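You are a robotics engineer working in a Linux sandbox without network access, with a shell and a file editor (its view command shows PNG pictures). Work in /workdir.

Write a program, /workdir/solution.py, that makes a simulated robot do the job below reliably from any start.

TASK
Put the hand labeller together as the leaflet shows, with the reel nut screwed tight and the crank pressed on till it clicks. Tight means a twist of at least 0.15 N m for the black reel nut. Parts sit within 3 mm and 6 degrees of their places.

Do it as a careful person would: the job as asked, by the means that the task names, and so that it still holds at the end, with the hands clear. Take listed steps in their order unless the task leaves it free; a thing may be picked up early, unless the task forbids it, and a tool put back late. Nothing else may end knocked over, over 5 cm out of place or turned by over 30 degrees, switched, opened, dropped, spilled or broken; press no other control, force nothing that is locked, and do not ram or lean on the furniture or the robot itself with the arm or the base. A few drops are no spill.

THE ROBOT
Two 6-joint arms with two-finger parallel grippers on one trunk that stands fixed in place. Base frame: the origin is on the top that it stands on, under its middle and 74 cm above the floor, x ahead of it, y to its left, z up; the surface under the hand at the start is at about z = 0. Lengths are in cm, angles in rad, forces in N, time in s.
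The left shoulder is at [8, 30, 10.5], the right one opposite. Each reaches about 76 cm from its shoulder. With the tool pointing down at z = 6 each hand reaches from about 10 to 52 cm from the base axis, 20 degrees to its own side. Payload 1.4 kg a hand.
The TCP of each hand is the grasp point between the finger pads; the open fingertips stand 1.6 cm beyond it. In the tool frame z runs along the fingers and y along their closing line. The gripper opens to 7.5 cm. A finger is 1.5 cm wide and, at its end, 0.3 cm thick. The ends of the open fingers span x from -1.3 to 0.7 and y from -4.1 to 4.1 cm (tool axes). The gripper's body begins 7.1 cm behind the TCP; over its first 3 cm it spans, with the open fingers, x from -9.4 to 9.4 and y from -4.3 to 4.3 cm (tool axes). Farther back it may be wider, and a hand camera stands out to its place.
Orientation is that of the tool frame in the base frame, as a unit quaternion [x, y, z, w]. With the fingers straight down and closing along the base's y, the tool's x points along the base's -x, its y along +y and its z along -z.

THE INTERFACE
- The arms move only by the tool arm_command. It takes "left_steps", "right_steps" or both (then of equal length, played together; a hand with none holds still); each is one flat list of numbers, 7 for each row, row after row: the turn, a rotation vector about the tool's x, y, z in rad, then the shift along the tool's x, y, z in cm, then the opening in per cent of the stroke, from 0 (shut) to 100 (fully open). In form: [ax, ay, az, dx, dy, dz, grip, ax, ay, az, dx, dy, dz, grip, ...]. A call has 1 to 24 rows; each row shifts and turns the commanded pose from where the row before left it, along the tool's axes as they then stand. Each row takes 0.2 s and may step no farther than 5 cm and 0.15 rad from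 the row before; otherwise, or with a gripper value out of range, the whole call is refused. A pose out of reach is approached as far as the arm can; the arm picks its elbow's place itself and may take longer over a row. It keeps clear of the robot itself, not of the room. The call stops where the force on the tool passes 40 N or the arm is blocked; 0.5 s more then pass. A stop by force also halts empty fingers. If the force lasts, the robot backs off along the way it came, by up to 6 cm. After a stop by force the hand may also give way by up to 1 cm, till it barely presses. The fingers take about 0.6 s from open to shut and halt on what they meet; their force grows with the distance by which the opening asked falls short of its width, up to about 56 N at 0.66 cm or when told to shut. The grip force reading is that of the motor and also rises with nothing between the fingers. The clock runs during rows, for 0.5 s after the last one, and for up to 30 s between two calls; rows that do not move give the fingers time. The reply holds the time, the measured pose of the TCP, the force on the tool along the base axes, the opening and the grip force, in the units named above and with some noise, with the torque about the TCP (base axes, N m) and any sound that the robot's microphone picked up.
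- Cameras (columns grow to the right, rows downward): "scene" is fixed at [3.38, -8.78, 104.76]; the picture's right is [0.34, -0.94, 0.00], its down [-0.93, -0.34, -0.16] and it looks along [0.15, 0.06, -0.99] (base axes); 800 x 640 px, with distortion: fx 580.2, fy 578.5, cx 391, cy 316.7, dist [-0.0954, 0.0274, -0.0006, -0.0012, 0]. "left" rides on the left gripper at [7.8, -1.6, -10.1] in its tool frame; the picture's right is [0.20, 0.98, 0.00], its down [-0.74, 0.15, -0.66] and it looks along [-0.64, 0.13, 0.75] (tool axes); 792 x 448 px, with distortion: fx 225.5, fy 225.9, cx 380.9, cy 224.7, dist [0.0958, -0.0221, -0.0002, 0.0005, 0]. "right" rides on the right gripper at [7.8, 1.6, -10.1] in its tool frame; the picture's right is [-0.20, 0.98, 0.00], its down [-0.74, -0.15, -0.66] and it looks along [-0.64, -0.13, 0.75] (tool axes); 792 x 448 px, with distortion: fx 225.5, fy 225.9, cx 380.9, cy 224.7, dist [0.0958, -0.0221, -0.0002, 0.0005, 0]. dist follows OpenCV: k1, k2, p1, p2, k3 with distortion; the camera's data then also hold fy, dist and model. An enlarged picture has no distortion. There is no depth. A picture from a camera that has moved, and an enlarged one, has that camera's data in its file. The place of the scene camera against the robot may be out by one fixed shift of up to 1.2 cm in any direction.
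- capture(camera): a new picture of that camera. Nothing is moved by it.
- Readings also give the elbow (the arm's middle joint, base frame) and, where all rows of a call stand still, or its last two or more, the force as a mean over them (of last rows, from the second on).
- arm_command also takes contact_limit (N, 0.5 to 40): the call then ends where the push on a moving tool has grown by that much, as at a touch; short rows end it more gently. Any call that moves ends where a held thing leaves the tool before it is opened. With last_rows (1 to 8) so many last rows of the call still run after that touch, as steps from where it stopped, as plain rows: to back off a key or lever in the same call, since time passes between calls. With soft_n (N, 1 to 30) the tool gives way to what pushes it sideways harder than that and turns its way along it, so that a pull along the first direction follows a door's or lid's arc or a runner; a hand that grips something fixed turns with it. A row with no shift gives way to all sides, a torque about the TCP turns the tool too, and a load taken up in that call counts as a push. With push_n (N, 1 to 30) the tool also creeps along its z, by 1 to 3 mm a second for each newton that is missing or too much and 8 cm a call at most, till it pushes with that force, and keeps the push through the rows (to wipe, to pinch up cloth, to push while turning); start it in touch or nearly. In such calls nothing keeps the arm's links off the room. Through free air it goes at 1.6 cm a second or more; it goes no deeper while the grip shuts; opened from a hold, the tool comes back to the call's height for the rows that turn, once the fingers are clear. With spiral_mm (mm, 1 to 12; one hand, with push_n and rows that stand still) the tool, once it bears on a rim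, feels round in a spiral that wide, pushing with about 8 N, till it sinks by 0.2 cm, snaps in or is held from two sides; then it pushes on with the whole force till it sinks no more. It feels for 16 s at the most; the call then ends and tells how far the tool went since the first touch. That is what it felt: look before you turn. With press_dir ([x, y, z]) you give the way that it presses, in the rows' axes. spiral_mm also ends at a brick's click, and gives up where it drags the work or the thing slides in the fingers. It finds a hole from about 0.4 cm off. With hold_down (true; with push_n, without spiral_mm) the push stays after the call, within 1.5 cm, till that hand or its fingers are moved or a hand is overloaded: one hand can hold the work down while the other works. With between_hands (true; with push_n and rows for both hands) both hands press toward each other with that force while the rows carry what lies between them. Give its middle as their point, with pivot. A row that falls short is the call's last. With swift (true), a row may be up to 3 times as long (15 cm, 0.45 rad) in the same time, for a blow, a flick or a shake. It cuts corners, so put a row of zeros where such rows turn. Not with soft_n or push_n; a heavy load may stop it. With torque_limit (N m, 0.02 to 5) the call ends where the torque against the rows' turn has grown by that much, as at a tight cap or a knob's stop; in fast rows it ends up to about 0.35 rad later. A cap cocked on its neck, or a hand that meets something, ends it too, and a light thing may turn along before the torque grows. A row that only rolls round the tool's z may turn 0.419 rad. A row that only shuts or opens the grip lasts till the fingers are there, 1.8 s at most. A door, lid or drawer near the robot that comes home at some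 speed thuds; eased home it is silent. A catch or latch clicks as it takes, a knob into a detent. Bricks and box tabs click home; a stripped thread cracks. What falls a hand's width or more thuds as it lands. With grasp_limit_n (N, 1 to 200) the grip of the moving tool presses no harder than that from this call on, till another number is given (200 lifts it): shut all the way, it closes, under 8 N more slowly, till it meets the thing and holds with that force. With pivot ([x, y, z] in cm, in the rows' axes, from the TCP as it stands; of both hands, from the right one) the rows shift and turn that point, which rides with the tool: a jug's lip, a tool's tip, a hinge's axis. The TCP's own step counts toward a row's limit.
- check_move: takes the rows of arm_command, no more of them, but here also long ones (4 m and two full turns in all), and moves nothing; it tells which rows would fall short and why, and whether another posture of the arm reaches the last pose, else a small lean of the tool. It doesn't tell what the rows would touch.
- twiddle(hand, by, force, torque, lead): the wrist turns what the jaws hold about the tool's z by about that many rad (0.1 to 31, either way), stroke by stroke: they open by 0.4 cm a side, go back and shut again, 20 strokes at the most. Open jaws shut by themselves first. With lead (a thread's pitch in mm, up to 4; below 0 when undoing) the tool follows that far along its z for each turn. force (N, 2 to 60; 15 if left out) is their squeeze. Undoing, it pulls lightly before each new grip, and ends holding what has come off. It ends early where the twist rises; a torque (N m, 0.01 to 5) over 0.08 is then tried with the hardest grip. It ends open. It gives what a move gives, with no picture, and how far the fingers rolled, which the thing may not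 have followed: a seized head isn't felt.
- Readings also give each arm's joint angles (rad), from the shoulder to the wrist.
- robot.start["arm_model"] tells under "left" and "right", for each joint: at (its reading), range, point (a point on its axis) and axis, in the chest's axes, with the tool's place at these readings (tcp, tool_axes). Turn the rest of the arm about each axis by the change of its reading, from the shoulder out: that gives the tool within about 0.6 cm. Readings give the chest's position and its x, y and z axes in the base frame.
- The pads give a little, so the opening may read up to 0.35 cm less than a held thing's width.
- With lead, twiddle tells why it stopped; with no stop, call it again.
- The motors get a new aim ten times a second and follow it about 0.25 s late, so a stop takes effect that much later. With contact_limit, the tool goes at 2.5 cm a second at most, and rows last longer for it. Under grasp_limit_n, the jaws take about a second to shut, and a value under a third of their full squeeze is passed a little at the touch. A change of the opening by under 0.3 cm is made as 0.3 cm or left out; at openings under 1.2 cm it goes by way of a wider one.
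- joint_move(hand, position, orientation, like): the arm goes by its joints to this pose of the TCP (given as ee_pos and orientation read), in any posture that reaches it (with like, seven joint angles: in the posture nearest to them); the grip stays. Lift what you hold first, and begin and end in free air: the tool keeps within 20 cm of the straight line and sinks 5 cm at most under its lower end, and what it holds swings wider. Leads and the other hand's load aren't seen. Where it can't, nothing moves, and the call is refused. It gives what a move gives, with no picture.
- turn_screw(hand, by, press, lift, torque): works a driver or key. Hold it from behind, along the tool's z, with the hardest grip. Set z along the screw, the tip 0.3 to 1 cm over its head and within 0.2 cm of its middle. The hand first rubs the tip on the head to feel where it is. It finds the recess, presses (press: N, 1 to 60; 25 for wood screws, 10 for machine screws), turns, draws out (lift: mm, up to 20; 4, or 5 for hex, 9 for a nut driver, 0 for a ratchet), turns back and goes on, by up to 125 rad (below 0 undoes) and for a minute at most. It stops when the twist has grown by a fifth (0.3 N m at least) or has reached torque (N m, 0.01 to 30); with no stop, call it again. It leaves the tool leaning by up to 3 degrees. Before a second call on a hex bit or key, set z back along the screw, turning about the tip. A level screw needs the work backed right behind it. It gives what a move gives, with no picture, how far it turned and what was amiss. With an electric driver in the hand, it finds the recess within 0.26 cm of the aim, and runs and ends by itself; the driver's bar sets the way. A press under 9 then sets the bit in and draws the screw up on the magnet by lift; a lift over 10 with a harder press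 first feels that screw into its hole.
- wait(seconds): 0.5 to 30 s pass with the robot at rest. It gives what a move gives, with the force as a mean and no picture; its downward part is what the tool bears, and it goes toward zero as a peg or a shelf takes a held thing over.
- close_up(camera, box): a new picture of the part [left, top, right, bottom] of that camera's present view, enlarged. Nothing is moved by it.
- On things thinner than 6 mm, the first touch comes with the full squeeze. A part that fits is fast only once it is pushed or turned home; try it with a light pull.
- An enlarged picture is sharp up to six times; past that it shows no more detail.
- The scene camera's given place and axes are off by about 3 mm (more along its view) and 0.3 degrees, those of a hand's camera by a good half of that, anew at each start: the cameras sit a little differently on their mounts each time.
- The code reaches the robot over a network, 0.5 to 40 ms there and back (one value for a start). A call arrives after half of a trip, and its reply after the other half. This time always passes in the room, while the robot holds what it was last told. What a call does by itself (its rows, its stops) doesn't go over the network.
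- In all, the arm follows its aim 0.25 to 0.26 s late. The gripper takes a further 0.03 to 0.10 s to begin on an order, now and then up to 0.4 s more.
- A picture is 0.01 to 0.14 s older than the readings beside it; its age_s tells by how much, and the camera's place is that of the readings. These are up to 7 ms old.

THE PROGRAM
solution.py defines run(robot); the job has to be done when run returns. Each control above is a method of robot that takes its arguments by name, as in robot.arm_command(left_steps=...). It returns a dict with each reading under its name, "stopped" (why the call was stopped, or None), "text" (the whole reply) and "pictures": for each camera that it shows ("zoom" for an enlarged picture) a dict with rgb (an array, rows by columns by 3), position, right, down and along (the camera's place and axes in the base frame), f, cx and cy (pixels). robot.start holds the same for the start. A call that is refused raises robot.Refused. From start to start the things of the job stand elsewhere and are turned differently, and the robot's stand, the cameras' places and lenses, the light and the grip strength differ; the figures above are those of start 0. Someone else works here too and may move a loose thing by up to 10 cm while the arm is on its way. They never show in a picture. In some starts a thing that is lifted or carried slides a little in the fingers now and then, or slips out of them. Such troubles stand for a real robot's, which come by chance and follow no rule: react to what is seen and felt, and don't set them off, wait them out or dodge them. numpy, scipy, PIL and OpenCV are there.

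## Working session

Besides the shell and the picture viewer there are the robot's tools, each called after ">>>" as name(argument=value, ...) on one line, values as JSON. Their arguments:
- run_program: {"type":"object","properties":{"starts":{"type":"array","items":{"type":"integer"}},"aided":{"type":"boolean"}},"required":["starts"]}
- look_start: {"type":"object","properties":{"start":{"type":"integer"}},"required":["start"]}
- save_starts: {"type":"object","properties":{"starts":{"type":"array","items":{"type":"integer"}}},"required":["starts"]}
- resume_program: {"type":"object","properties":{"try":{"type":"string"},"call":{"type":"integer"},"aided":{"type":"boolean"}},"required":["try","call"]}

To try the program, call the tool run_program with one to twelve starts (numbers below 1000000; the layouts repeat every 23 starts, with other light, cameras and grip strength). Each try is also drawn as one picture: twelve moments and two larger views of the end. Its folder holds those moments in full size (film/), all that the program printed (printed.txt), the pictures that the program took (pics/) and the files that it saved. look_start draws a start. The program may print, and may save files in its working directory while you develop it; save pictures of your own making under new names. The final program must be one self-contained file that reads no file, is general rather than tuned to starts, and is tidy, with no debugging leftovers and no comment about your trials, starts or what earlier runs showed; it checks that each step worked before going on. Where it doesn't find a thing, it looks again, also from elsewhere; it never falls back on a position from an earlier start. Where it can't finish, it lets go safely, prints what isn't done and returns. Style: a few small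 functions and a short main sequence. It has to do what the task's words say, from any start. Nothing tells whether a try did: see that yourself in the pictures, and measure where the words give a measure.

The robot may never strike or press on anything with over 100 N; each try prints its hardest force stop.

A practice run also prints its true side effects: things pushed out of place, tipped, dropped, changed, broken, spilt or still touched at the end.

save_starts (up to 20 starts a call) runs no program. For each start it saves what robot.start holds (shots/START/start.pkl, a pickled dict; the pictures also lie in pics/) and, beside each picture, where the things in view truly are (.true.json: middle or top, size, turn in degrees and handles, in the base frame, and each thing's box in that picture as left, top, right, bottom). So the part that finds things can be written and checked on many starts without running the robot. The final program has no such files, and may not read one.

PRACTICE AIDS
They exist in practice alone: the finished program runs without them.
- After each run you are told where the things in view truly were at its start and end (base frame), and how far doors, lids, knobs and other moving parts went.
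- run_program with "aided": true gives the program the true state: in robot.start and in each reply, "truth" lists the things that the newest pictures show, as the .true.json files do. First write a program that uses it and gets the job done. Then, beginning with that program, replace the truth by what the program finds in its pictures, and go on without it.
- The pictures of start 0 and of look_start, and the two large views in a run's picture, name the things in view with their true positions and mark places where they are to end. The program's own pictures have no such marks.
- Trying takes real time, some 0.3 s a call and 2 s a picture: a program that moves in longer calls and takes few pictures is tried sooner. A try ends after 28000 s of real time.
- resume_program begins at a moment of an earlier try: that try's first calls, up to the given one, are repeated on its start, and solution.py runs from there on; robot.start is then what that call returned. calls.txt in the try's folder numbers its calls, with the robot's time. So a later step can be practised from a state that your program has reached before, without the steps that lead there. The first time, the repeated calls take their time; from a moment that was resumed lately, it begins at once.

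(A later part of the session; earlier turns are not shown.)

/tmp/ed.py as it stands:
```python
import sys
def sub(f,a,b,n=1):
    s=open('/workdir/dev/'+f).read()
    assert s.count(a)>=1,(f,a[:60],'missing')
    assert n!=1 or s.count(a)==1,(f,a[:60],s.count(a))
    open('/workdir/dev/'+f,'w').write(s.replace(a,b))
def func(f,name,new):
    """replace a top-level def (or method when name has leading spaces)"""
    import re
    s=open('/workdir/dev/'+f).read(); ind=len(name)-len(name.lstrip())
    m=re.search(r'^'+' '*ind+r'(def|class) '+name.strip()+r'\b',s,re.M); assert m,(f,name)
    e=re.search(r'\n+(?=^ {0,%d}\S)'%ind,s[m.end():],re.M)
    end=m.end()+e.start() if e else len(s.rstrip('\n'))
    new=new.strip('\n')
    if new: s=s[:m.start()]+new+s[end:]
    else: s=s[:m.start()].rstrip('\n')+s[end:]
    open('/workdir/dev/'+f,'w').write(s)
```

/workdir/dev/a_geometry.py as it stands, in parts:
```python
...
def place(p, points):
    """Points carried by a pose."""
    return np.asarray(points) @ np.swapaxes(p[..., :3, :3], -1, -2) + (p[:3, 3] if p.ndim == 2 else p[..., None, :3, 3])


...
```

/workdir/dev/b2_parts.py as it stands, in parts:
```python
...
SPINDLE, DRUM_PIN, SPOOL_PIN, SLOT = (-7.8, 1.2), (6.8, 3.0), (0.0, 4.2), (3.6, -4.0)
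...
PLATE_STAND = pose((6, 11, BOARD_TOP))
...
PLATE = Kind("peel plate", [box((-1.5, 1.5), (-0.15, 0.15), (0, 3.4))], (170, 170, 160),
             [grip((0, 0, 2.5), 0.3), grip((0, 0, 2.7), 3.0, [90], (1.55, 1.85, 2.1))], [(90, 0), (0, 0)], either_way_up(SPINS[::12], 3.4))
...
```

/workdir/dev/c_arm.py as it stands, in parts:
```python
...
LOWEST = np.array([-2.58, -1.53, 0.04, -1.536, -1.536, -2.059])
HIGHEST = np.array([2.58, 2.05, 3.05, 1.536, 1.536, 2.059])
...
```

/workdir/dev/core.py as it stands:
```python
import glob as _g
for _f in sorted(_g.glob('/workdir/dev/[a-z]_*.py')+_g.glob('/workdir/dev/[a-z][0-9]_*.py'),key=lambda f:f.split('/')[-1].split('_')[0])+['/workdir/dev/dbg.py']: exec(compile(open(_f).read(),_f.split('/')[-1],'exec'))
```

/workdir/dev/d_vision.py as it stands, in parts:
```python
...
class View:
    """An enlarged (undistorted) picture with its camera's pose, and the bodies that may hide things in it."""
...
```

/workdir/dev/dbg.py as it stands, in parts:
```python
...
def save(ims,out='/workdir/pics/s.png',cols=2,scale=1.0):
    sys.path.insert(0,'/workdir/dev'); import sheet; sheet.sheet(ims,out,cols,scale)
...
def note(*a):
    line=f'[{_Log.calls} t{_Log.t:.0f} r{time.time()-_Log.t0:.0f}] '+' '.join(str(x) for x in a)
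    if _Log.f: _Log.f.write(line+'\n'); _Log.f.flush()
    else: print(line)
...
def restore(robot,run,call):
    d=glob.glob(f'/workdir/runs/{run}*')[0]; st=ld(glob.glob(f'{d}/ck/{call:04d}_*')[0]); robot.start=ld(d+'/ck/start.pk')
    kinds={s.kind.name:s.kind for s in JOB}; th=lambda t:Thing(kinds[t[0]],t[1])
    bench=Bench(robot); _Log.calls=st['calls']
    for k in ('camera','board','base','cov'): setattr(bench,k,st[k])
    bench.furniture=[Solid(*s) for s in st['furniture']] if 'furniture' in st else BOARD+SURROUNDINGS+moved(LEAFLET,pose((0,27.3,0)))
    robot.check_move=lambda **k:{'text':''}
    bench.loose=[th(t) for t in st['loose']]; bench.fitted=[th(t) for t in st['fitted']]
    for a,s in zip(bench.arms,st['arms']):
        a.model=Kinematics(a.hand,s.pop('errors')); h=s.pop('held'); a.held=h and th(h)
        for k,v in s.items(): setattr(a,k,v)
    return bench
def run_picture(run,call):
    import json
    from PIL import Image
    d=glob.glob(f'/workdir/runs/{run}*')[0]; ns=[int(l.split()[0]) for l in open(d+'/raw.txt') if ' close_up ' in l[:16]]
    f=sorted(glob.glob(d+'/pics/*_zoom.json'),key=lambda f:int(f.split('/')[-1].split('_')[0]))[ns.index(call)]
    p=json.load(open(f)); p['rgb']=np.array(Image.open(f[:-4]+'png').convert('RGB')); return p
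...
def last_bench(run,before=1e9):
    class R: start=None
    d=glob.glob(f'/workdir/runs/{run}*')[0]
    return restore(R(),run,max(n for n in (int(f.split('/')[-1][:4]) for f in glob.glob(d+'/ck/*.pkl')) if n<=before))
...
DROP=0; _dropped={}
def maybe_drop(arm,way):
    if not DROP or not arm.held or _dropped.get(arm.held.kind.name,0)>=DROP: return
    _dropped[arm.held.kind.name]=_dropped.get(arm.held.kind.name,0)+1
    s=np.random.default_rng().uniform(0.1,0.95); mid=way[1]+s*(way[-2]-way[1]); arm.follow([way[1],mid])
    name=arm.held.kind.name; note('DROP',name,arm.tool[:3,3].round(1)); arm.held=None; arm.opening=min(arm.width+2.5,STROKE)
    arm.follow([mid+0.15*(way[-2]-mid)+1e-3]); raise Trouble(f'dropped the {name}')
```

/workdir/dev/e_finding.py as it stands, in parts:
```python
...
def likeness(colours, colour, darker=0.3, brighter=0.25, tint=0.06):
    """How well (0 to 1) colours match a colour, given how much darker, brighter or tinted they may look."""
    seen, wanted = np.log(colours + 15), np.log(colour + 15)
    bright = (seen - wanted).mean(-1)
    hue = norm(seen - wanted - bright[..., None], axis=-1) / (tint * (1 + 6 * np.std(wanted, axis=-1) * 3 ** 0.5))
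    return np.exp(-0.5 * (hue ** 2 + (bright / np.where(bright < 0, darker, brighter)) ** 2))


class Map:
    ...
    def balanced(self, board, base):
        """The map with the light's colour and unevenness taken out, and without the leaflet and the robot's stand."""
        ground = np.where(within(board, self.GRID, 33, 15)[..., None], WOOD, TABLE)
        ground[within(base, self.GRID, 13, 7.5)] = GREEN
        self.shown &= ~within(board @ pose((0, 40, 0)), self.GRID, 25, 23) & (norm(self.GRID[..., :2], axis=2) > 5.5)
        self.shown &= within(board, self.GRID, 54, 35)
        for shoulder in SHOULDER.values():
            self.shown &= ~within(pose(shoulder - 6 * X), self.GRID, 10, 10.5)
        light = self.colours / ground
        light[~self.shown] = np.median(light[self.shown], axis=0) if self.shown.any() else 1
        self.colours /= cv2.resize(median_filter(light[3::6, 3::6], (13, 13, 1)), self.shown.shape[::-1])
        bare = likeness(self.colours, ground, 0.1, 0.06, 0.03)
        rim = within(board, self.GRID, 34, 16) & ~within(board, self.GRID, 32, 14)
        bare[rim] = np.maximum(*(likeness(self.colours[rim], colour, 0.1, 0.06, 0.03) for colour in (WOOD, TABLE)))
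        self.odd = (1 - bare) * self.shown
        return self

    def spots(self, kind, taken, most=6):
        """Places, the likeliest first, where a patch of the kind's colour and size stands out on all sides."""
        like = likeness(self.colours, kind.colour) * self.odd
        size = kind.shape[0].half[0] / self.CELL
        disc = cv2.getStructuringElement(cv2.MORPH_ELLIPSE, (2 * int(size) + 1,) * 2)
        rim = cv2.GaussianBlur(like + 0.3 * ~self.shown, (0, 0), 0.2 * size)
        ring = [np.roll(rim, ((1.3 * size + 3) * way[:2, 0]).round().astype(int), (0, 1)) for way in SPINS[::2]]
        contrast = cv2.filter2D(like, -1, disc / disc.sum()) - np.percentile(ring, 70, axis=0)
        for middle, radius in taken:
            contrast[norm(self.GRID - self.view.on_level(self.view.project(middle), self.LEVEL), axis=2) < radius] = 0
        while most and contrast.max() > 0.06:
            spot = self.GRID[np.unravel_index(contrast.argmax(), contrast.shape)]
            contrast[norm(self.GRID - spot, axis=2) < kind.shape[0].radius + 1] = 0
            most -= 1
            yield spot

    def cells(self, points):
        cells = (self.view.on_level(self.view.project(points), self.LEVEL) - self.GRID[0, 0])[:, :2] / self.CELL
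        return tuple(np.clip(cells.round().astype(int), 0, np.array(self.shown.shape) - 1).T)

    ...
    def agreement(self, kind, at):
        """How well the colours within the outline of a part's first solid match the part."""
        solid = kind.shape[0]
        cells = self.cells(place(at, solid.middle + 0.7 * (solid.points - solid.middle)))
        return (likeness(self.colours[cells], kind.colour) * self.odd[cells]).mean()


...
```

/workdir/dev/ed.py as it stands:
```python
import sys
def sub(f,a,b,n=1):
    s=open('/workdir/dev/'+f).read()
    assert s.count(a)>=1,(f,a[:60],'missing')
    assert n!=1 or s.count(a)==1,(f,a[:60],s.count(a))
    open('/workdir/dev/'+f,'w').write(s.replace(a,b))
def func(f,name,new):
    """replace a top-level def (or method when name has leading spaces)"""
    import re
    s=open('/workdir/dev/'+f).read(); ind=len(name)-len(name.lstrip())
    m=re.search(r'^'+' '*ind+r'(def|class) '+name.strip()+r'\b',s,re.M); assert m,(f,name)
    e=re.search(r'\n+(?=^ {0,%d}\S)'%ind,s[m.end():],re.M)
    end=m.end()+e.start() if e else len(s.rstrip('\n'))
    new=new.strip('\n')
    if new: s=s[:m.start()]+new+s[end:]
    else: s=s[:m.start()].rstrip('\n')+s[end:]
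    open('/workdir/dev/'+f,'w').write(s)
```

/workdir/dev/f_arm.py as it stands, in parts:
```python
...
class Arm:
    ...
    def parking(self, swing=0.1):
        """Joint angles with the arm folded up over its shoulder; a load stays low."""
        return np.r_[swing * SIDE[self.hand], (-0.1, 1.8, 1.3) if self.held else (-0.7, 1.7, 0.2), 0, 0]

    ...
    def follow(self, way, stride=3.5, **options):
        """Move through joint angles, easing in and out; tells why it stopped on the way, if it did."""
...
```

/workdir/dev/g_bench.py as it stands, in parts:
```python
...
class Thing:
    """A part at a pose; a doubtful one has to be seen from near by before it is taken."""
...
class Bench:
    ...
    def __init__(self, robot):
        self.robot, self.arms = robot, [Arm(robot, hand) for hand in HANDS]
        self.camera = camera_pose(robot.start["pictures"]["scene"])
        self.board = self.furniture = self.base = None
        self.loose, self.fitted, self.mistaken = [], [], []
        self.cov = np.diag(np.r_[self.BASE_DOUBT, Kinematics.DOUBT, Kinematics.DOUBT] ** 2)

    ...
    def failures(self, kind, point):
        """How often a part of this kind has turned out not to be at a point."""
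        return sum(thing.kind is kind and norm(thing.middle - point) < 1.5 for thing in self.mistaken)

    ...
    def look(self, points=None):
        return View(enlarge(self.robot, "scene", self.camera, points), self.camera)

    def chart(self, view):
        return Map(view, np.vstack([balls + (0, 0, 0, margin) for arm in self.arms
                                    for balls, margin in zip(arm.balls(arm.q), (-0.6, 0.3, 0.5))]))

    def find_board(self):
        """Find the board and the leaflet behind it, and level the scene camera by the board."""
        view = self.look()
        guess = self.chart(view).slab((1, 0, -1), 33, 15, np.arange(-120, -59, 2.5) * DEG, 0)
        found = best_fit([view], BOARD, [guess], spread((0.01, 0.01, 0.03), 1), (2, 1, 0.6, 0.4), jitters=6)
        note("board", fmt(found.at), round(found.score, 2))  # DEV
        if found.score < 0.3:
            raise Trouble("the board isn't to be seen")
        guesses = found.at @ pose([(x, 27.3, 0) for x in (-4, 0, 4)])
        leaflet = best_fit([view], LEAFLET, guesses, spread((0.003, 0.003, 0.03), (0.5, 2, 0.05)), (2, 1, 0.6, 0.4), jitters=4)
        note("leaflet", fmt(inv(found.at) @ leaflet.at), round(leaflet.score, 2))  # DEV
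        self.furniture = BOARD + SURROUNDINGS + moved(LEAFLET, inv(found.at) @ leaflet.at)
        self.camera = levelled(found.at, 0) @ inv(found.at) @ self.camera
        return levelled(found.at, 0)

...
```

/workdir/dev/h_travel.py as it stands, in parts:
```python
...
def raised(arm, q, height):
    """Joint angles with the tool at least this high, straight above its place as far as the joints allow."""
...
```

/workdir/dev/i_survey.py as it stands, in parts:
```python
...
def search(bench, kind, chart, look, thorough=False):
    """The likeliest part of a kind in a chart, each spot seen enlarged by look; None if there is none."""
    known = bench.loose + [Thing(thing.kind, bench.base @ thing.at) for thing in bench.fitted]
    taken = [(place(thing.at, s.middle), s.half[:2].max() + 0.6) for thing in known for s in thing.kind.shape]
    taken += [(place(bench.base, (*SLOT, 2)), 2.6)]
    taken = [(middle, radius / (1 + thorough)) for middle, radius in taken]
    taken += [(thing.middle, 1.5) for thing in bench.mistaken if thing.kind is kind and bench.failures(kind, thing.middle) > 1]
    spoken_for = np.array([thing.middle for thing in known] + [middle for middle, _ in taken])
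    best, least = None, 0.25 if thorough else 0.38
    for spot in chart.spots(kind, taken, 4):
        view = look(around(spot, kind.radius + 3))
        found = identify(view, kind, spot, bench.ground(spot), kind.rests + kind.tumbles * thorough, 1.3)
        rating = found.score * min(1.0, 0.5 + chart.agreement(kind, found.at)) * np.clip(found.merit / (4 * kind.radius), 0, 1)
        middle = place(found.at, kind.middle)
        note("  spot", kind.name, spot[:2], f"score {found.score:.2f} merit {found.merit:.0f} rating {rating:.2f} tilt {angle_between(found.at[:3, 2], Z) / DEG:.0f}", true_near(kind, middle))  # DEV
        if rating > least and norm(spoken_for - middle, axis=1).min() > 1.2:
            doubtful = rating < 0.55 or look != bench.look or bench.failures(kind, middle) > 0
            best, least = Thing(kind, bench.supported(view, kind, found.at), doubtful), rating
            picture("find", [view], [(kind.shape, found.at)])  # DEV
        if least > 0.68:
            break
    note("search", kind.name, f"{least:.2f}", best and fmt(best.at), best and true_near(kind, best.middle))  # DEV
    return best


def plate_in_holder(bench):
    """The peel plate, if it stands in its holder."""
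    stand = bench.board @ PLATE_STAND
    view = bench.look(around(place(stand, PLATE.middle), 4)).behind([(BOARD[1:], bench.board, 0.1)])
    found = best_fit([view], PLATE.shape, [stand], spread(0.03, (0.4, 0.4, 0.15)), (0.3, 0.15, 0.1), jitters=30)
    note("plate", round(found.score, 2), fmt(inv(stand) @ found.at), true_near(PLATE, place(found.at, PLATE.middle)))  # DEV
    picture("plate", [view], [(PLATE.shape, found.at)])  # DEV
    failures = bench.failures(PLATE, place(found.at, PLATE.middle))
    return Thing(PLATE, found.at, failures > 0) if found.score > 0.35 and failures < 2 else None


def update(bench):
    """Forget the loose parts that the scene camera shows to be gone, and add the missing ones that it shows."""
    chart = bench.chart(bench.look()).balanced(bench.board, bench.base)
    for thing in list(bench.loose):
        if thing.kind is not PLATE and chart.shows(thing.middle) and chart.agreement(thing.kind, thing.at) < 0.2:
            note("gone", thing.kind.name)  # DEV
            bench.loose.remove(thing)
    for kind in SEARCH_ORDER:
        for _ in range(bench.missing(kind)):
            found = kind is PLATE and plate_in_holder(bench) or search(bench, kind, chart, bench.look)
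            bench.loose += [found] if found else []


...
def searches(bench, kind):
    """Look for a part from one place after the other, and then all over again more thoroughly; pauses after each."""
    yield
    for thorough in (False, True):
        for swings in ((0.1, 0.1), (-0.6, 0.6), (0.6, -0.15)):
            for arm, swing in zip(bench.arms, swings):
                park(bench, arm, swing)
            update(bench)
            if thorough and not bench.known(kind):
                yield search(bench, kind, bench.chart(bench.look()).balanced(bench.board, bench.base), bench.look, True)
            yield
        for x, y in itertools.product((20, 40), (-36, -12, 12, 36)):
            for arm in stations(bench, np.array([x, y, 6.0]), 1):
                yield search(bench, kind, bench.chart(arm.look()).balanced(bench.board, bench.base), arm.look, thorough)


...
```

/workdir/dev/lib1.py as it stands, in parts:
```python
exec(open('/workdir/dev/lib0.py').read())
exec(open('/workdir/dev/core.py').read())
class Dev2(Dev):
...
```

View /workdir/pics/s.png

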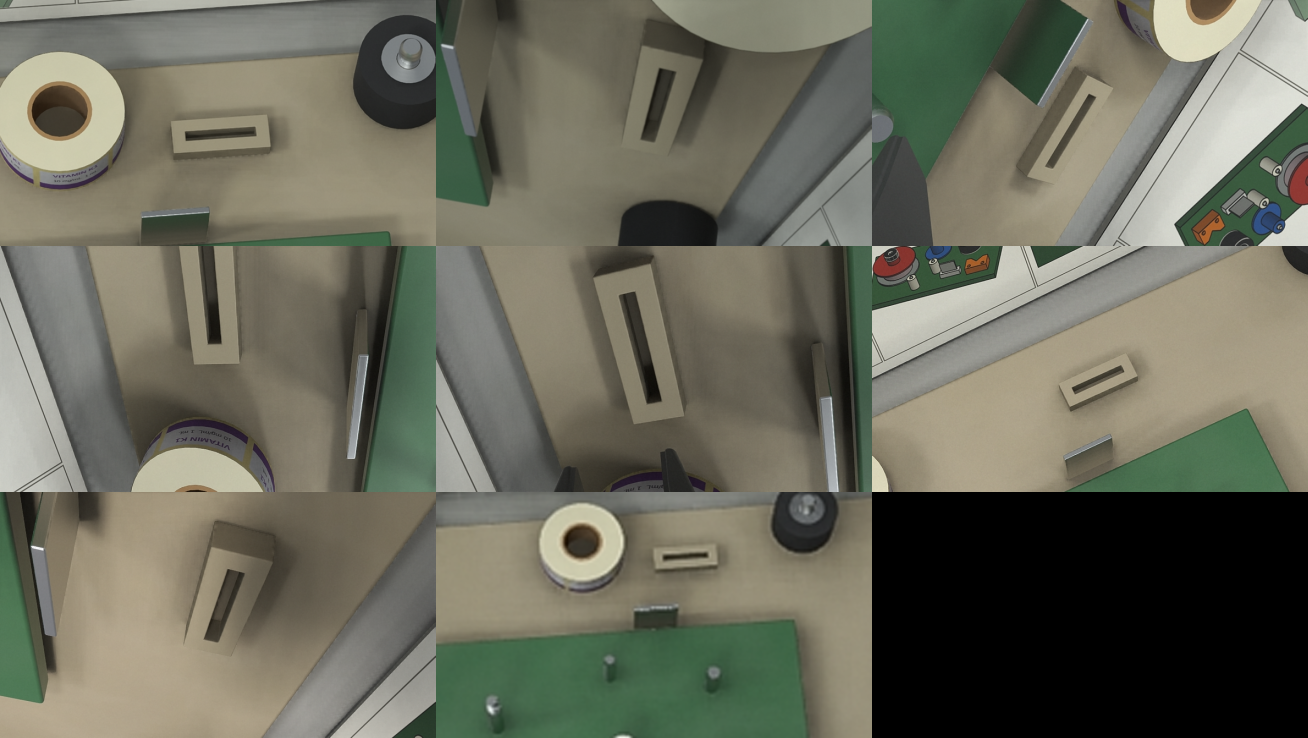

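```bash
cd /workdir && cat > /tmp/v2.py <<'E'
exec(open('/workdir/dev/core.py').read())
ims=[]
for run,c1 in (('030_start2',239),('030_start3',303)):
    R=open(glob.glob(f'/workdir/runs/{run}*')[0]+'/raw.txt').read().splitlines()
    full=[i+1 for i,l in enumerate(R) if "'scene', 'box': [0, 0, 800" in l]; c0=[c for c in full if c>20][0]; print(full[:12])
    b=last_bench(run,c1)
    for a in b.arms: a.motors=a.parking()
    m0,m1=(b.chart(View(run_picture(run,c),b.camera)).balanced(b.board,b.base) for c in (c0,c1))
    d=norm(np.log((m1.colours+15)/(m0.colours+15)),axis=2)*m0.shown*m1.shown
    ch=1-np.exp(-0.5*(d/0.12)**2)
    g=lambda x:np.repeat((255*np.clip(x,0,1)).astype(np.uint8)[...,None],3,2)
    ims+=[np.clip(m1.colours,0,255).astype(np.uint8)[::-1,::-1].copy(),g(ch)[::-1,::-1].copy(),g(ch*m1.odd)[::-1,::-1].copy()]
save(ims,cols=3,scale=.9)
E
python3 /tmp/v2.py; grep -h "measure peel" runs/02[79]*/log.txt | sed 's/  */ /g' | cut -d']' -f2 | cut -c20-52 | tr '\n' ';'
```

```text
[3, 4, 33, 75, 77, 191, 193, 237, 239, 248, 250, 256]
[3, 4, 33, 61, 63, 83, 85, 160, 162, 301, 303, 312]
 flat 0.65 free 0.66 seen 68 [41.; flat 0.55 free 0.50 seen 78 [41.; flat 0.58 free 0.58 seen 79 [41.; flat 0.73 free 0.75 seen 68 [ 45; flat 0.58 free 0.62 seen 72 [ 45; flat 0.60 free 0.62 seen 77 [ 45; flat 0.69 free 0.67 seen 68 [46.; flat 0.62 free 0.60 seen 78 [46.; flat 0.73 free 0.73 seen 83 [46.; flat 0.65 free 0.70 seen 68 [41.; flat 0.44 free 0.42 seen 76 [41.; flat 0.70 free 0.69 seen 79 [41.; flat 0.77 free 0.78 seen 68 [ 46; flat 0.32 free 0.36 seen 76 [ 46; flat 0.68 free 0.69 seen 71 [ 46; flat 0.68 free 0.69 seen 78 [ 46; flat 0.58 free 0.59 seen 68 [46.; flat 0.58 free 0.59 seen 68 [46.; flat 0.65 free 0.67 seen 75 [46.; flat 0.57 free 0.50 seen 76 [46.; flat 0.59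 free 0.63 seen 71 [41.; flat 0.63 free 0.64 seen 71 [41.; flat 0.49 free 0.50 seen 77 [41.; flat 0.48 free 0.48 seen 84 [40.; flat 0.67 free 0.70 seen 68 [ 46; flat 0.68 free 0.71 seen 68 [ 46; flat 0.57 free 0.60 seen 72 [ 46; flat 0.67 free 0.71 seen 78 [ 46;
```

View /workdir/pics/s.png

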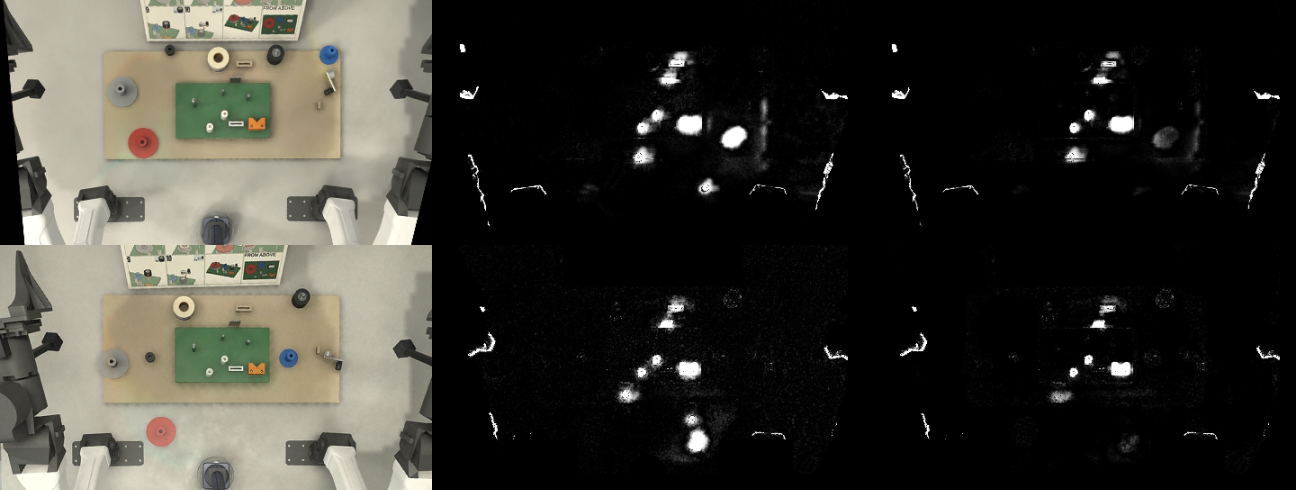

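```bash
cd /workdir && cat > /tmp/e1.py <<'E'
exec(open('/workdir/dev/ed.py').read())
sub('e_finding.py','''        self.odd = (1 - bare) * self.shown
        return self
''','''        self.odd, self.changed = (1 - bare) * self.shown, np.zeros(self.shown.shape)
        return self

    def compare(self, before):
        """Mark what has changed since an earlier map by the same camera."""
        self.changed = (1 - likeness(self.colours, before.colours, 0.07, 0.07, 0.04)) * self.shown * before.shown

    def like(self, kind, cells=...):
        """How much cells look like a kind of part. The plate mirrors its surroundings, so it shows only as a change."""
        looks = 0.2 + 0.8 * self.changed[cells] if kind is PLATE else likeness(self.colours[cells], kind.colour)
        return looks * self.odd[cells]
''')
sub('e_finding.py','''like = likeness(self.colours, kind.colour) * self.odd
        size = kind.shape[0].half[0] / self.CELL''','''like, size = self.like(kind), kind.shape[0].half[0] / self.CELL''')
sub('e_finding.py','def spots(self, kind, taken, most=6):','def spots(self, kind, taken, most):')
sub('e_finding.py','''        cells = self.cells(place(at, solid.middle + 0.7 * (solid.points - solid.middle)))
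        return (likeness(self.colours[cells], kind.colour) * self.odd[cells]).mean()''','''        return self.like(kind, self.cells(place(at, solid.middle + 0.7 * (solid.points - solid.middle)))).mean()''')
sub('g_bench.py','self.board = self.furniture = self.base = None','self.board = self.furniture = self.base = self.first_survey = None')
sub('g_bench.py','''    def find_board(self):''','''    def survey(self):
        """The scene camera's map of the table, compared with its first."""
        chart = self.chart(self.look()).balanced(self.board, self.base)
        self.first_survey = self.first_survey or chart
        chart.compare(self.first_survey)
        return chart

    def find_board(self):''')
sub('i_survey.py','chart = bench.chart(bench.look()).balanced(bench.board, bench.base)\n','chart = bench.survey()\n')
sub('i_survey.py','bench.chart(bench.look()).balanced(bench.board, bench.base), bench.look, True)','bench.survey(), bench.look, True)')
sub('i_survey.py','plate_in_holder(bench) or','plate_in_holder(bench, chart) or')
sub('i_survey.py','def plate_in_holder(bench):','def plate_in_holder(bench, chart):')
sub('i_survey.py','''    failures = bench.failures(PLATE, place(found.at, PLATE.middle))
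    return Thing(PLATE, found.at, failures > 0) if found.score > 0.35 and failures < 2 else None''','''    touched = chart.changed[chart.cells(place(stand, PLATE.filling))].mean() > 0.3
    note("changed", chart.changed[chart.cells(place(stand, PLATE.filling))].mean())  # DEV
    return Thing(PLATE, found.at, touched) if found.score > (0.52 if touched else 0.3) else None''')
sub('i_survey.py','''taken += [(place(bench.base, (*SLOT, 2)), 2.6)]''','''taken += [(place(bench.board @ PLATE_STAND, (0, 0, 1)), 2.3)] if kind is PLATE else [(place(bench.base, (*SLOT, 2)), 2.6)]''')
sub('i_survey.py','chart.spots(kind, taken, 4)','chart.spots(kind, taken, 8 if kind is PLATE else 4)')
sub('dbg.py',"s=np.random.default_rng().uniform(0.1,0.95); mid=way[1]+s*(way[-2]-way[1]); arm.follow([way[1],mid])",
"rng=np.random.default_rng(); s=rng.uniform(0.1,0.95); mid=way[1]+s*(way[-2]-way[1]); arm.follow([way[1],mid])\n    if TUMBLE:\n        up=raised(arm,mid,15); arm.follow([up]); mid=np.clip(up+TUMBLE*rng.uniform(-1,1,6)*(0,0,0,1,1,0)-(0,0,0,.3*TUMBLE,0,0),LOWEST+.1,HIGHEST-.1); arm.follow([mid]); way=[mid,mid+(0.3,0,0,0,0,0),0]")
sub('dbg.py','DROP=0;','TUMBLE=0; DROP=0;')
E
python3 /tmp/e1.py; cat > /tmp/v2.py <<'E'
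exec(open('/workdir/dev/core.py').read())
for run,c1 in (('030_start2',239),('030_start3',303)):
    b=last_bench(run,c1)
    for a in b.arms: a.motors=a.parking()
    b.loose=[t for t in b.loose if t.kind is not PLATE]
    b.look=lambda points=None:View(run_picture(run,33),b.camera); b.survey()
    full=View(run_picture(run,c1),b.camera); b.look=lambda points=None:full; ch=b.survey()
    print(ch.changed[ch.cells(place(b.board@PLATE_STAND,PLATE.filling))].mean())
    search(b,PLATE,ch,b.look)
E
python3 /tmp/v2.py
```

```text
0.913813409061578
[218 t0 r0]   spot peel plate [41.5 -5.5] score 0.70 merit 11 rating 0.70 tilt 1 
[218 t0 r0] search peel plate 0.70 [41.35 -5.5   0.64] [ -0.6  -1.4 -90.6] 
0.8785097834999456
[278 t0 r1]   spot peel plate [41.5  -5.25] score 0.74 merit 11 rating 0.74 tilt 4 
[278 t0 r1] search peel plate 0.74 [42.09 -5.22  0.41] [  3.2  -3.  -86.6] 
```

```bash
cd /workdir && ls dev && wc -l dev/*.py && ls
```

```text
a_geometry.py
b2_parts.py
b_shapes.py
ba.py
basegroups.pkl
build.py
c_arm.py
core.py
d_vision.py
dbg.py
e_finding.py
ed.py
f_arm.py
fit_arm_error.py
fit_finger.py
fit_parts.py
g_bench.py
h_travel.py
i_survey.py
j_plan.py
k_steps.py
l.sh
l_finish.py
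lib0.py
lib1.py
m_main.py
main_dev.txt
plan_test.py
sheet.py
show.py
summ.py
surv.py
    77 dev/a_geometry.py
   115 dev/b2_parts.py
    86 dev/b_shapes.py
    43 dev/ba.py
     6 dev/build.py
    99 dev/c_arm.py
     2 dev/core.py
   191 dev/d_vision.py
   100 dev/dbg.py
   146 dev/e_finding.py
    17 dev/ed.py
   184 dev/f_arm.py
    21 dev/fit_arm_error.py
    42 dev/fit_finger.py
    43 dev/fit_parts.py
   163 dev/g_bench.py
   110 dev/h_travel.py
   118 dev/i_survey.py
   139 dev/j_plan.py
   168 dev/k_steps.py
   120 dev/l_finish.py
    66 dev/lib0.py
    20 dev/lib1.py
    73 dev/m_main.py
    28 dev/plan_test.py
    21 dev/sheet.py
    11 dev/show.py
    21 dev/summ.py
    15 dev/surv.py
  2245 total
dev
fallback_026.py
pics
runs
shots
solution.py
start0
tab.py
```

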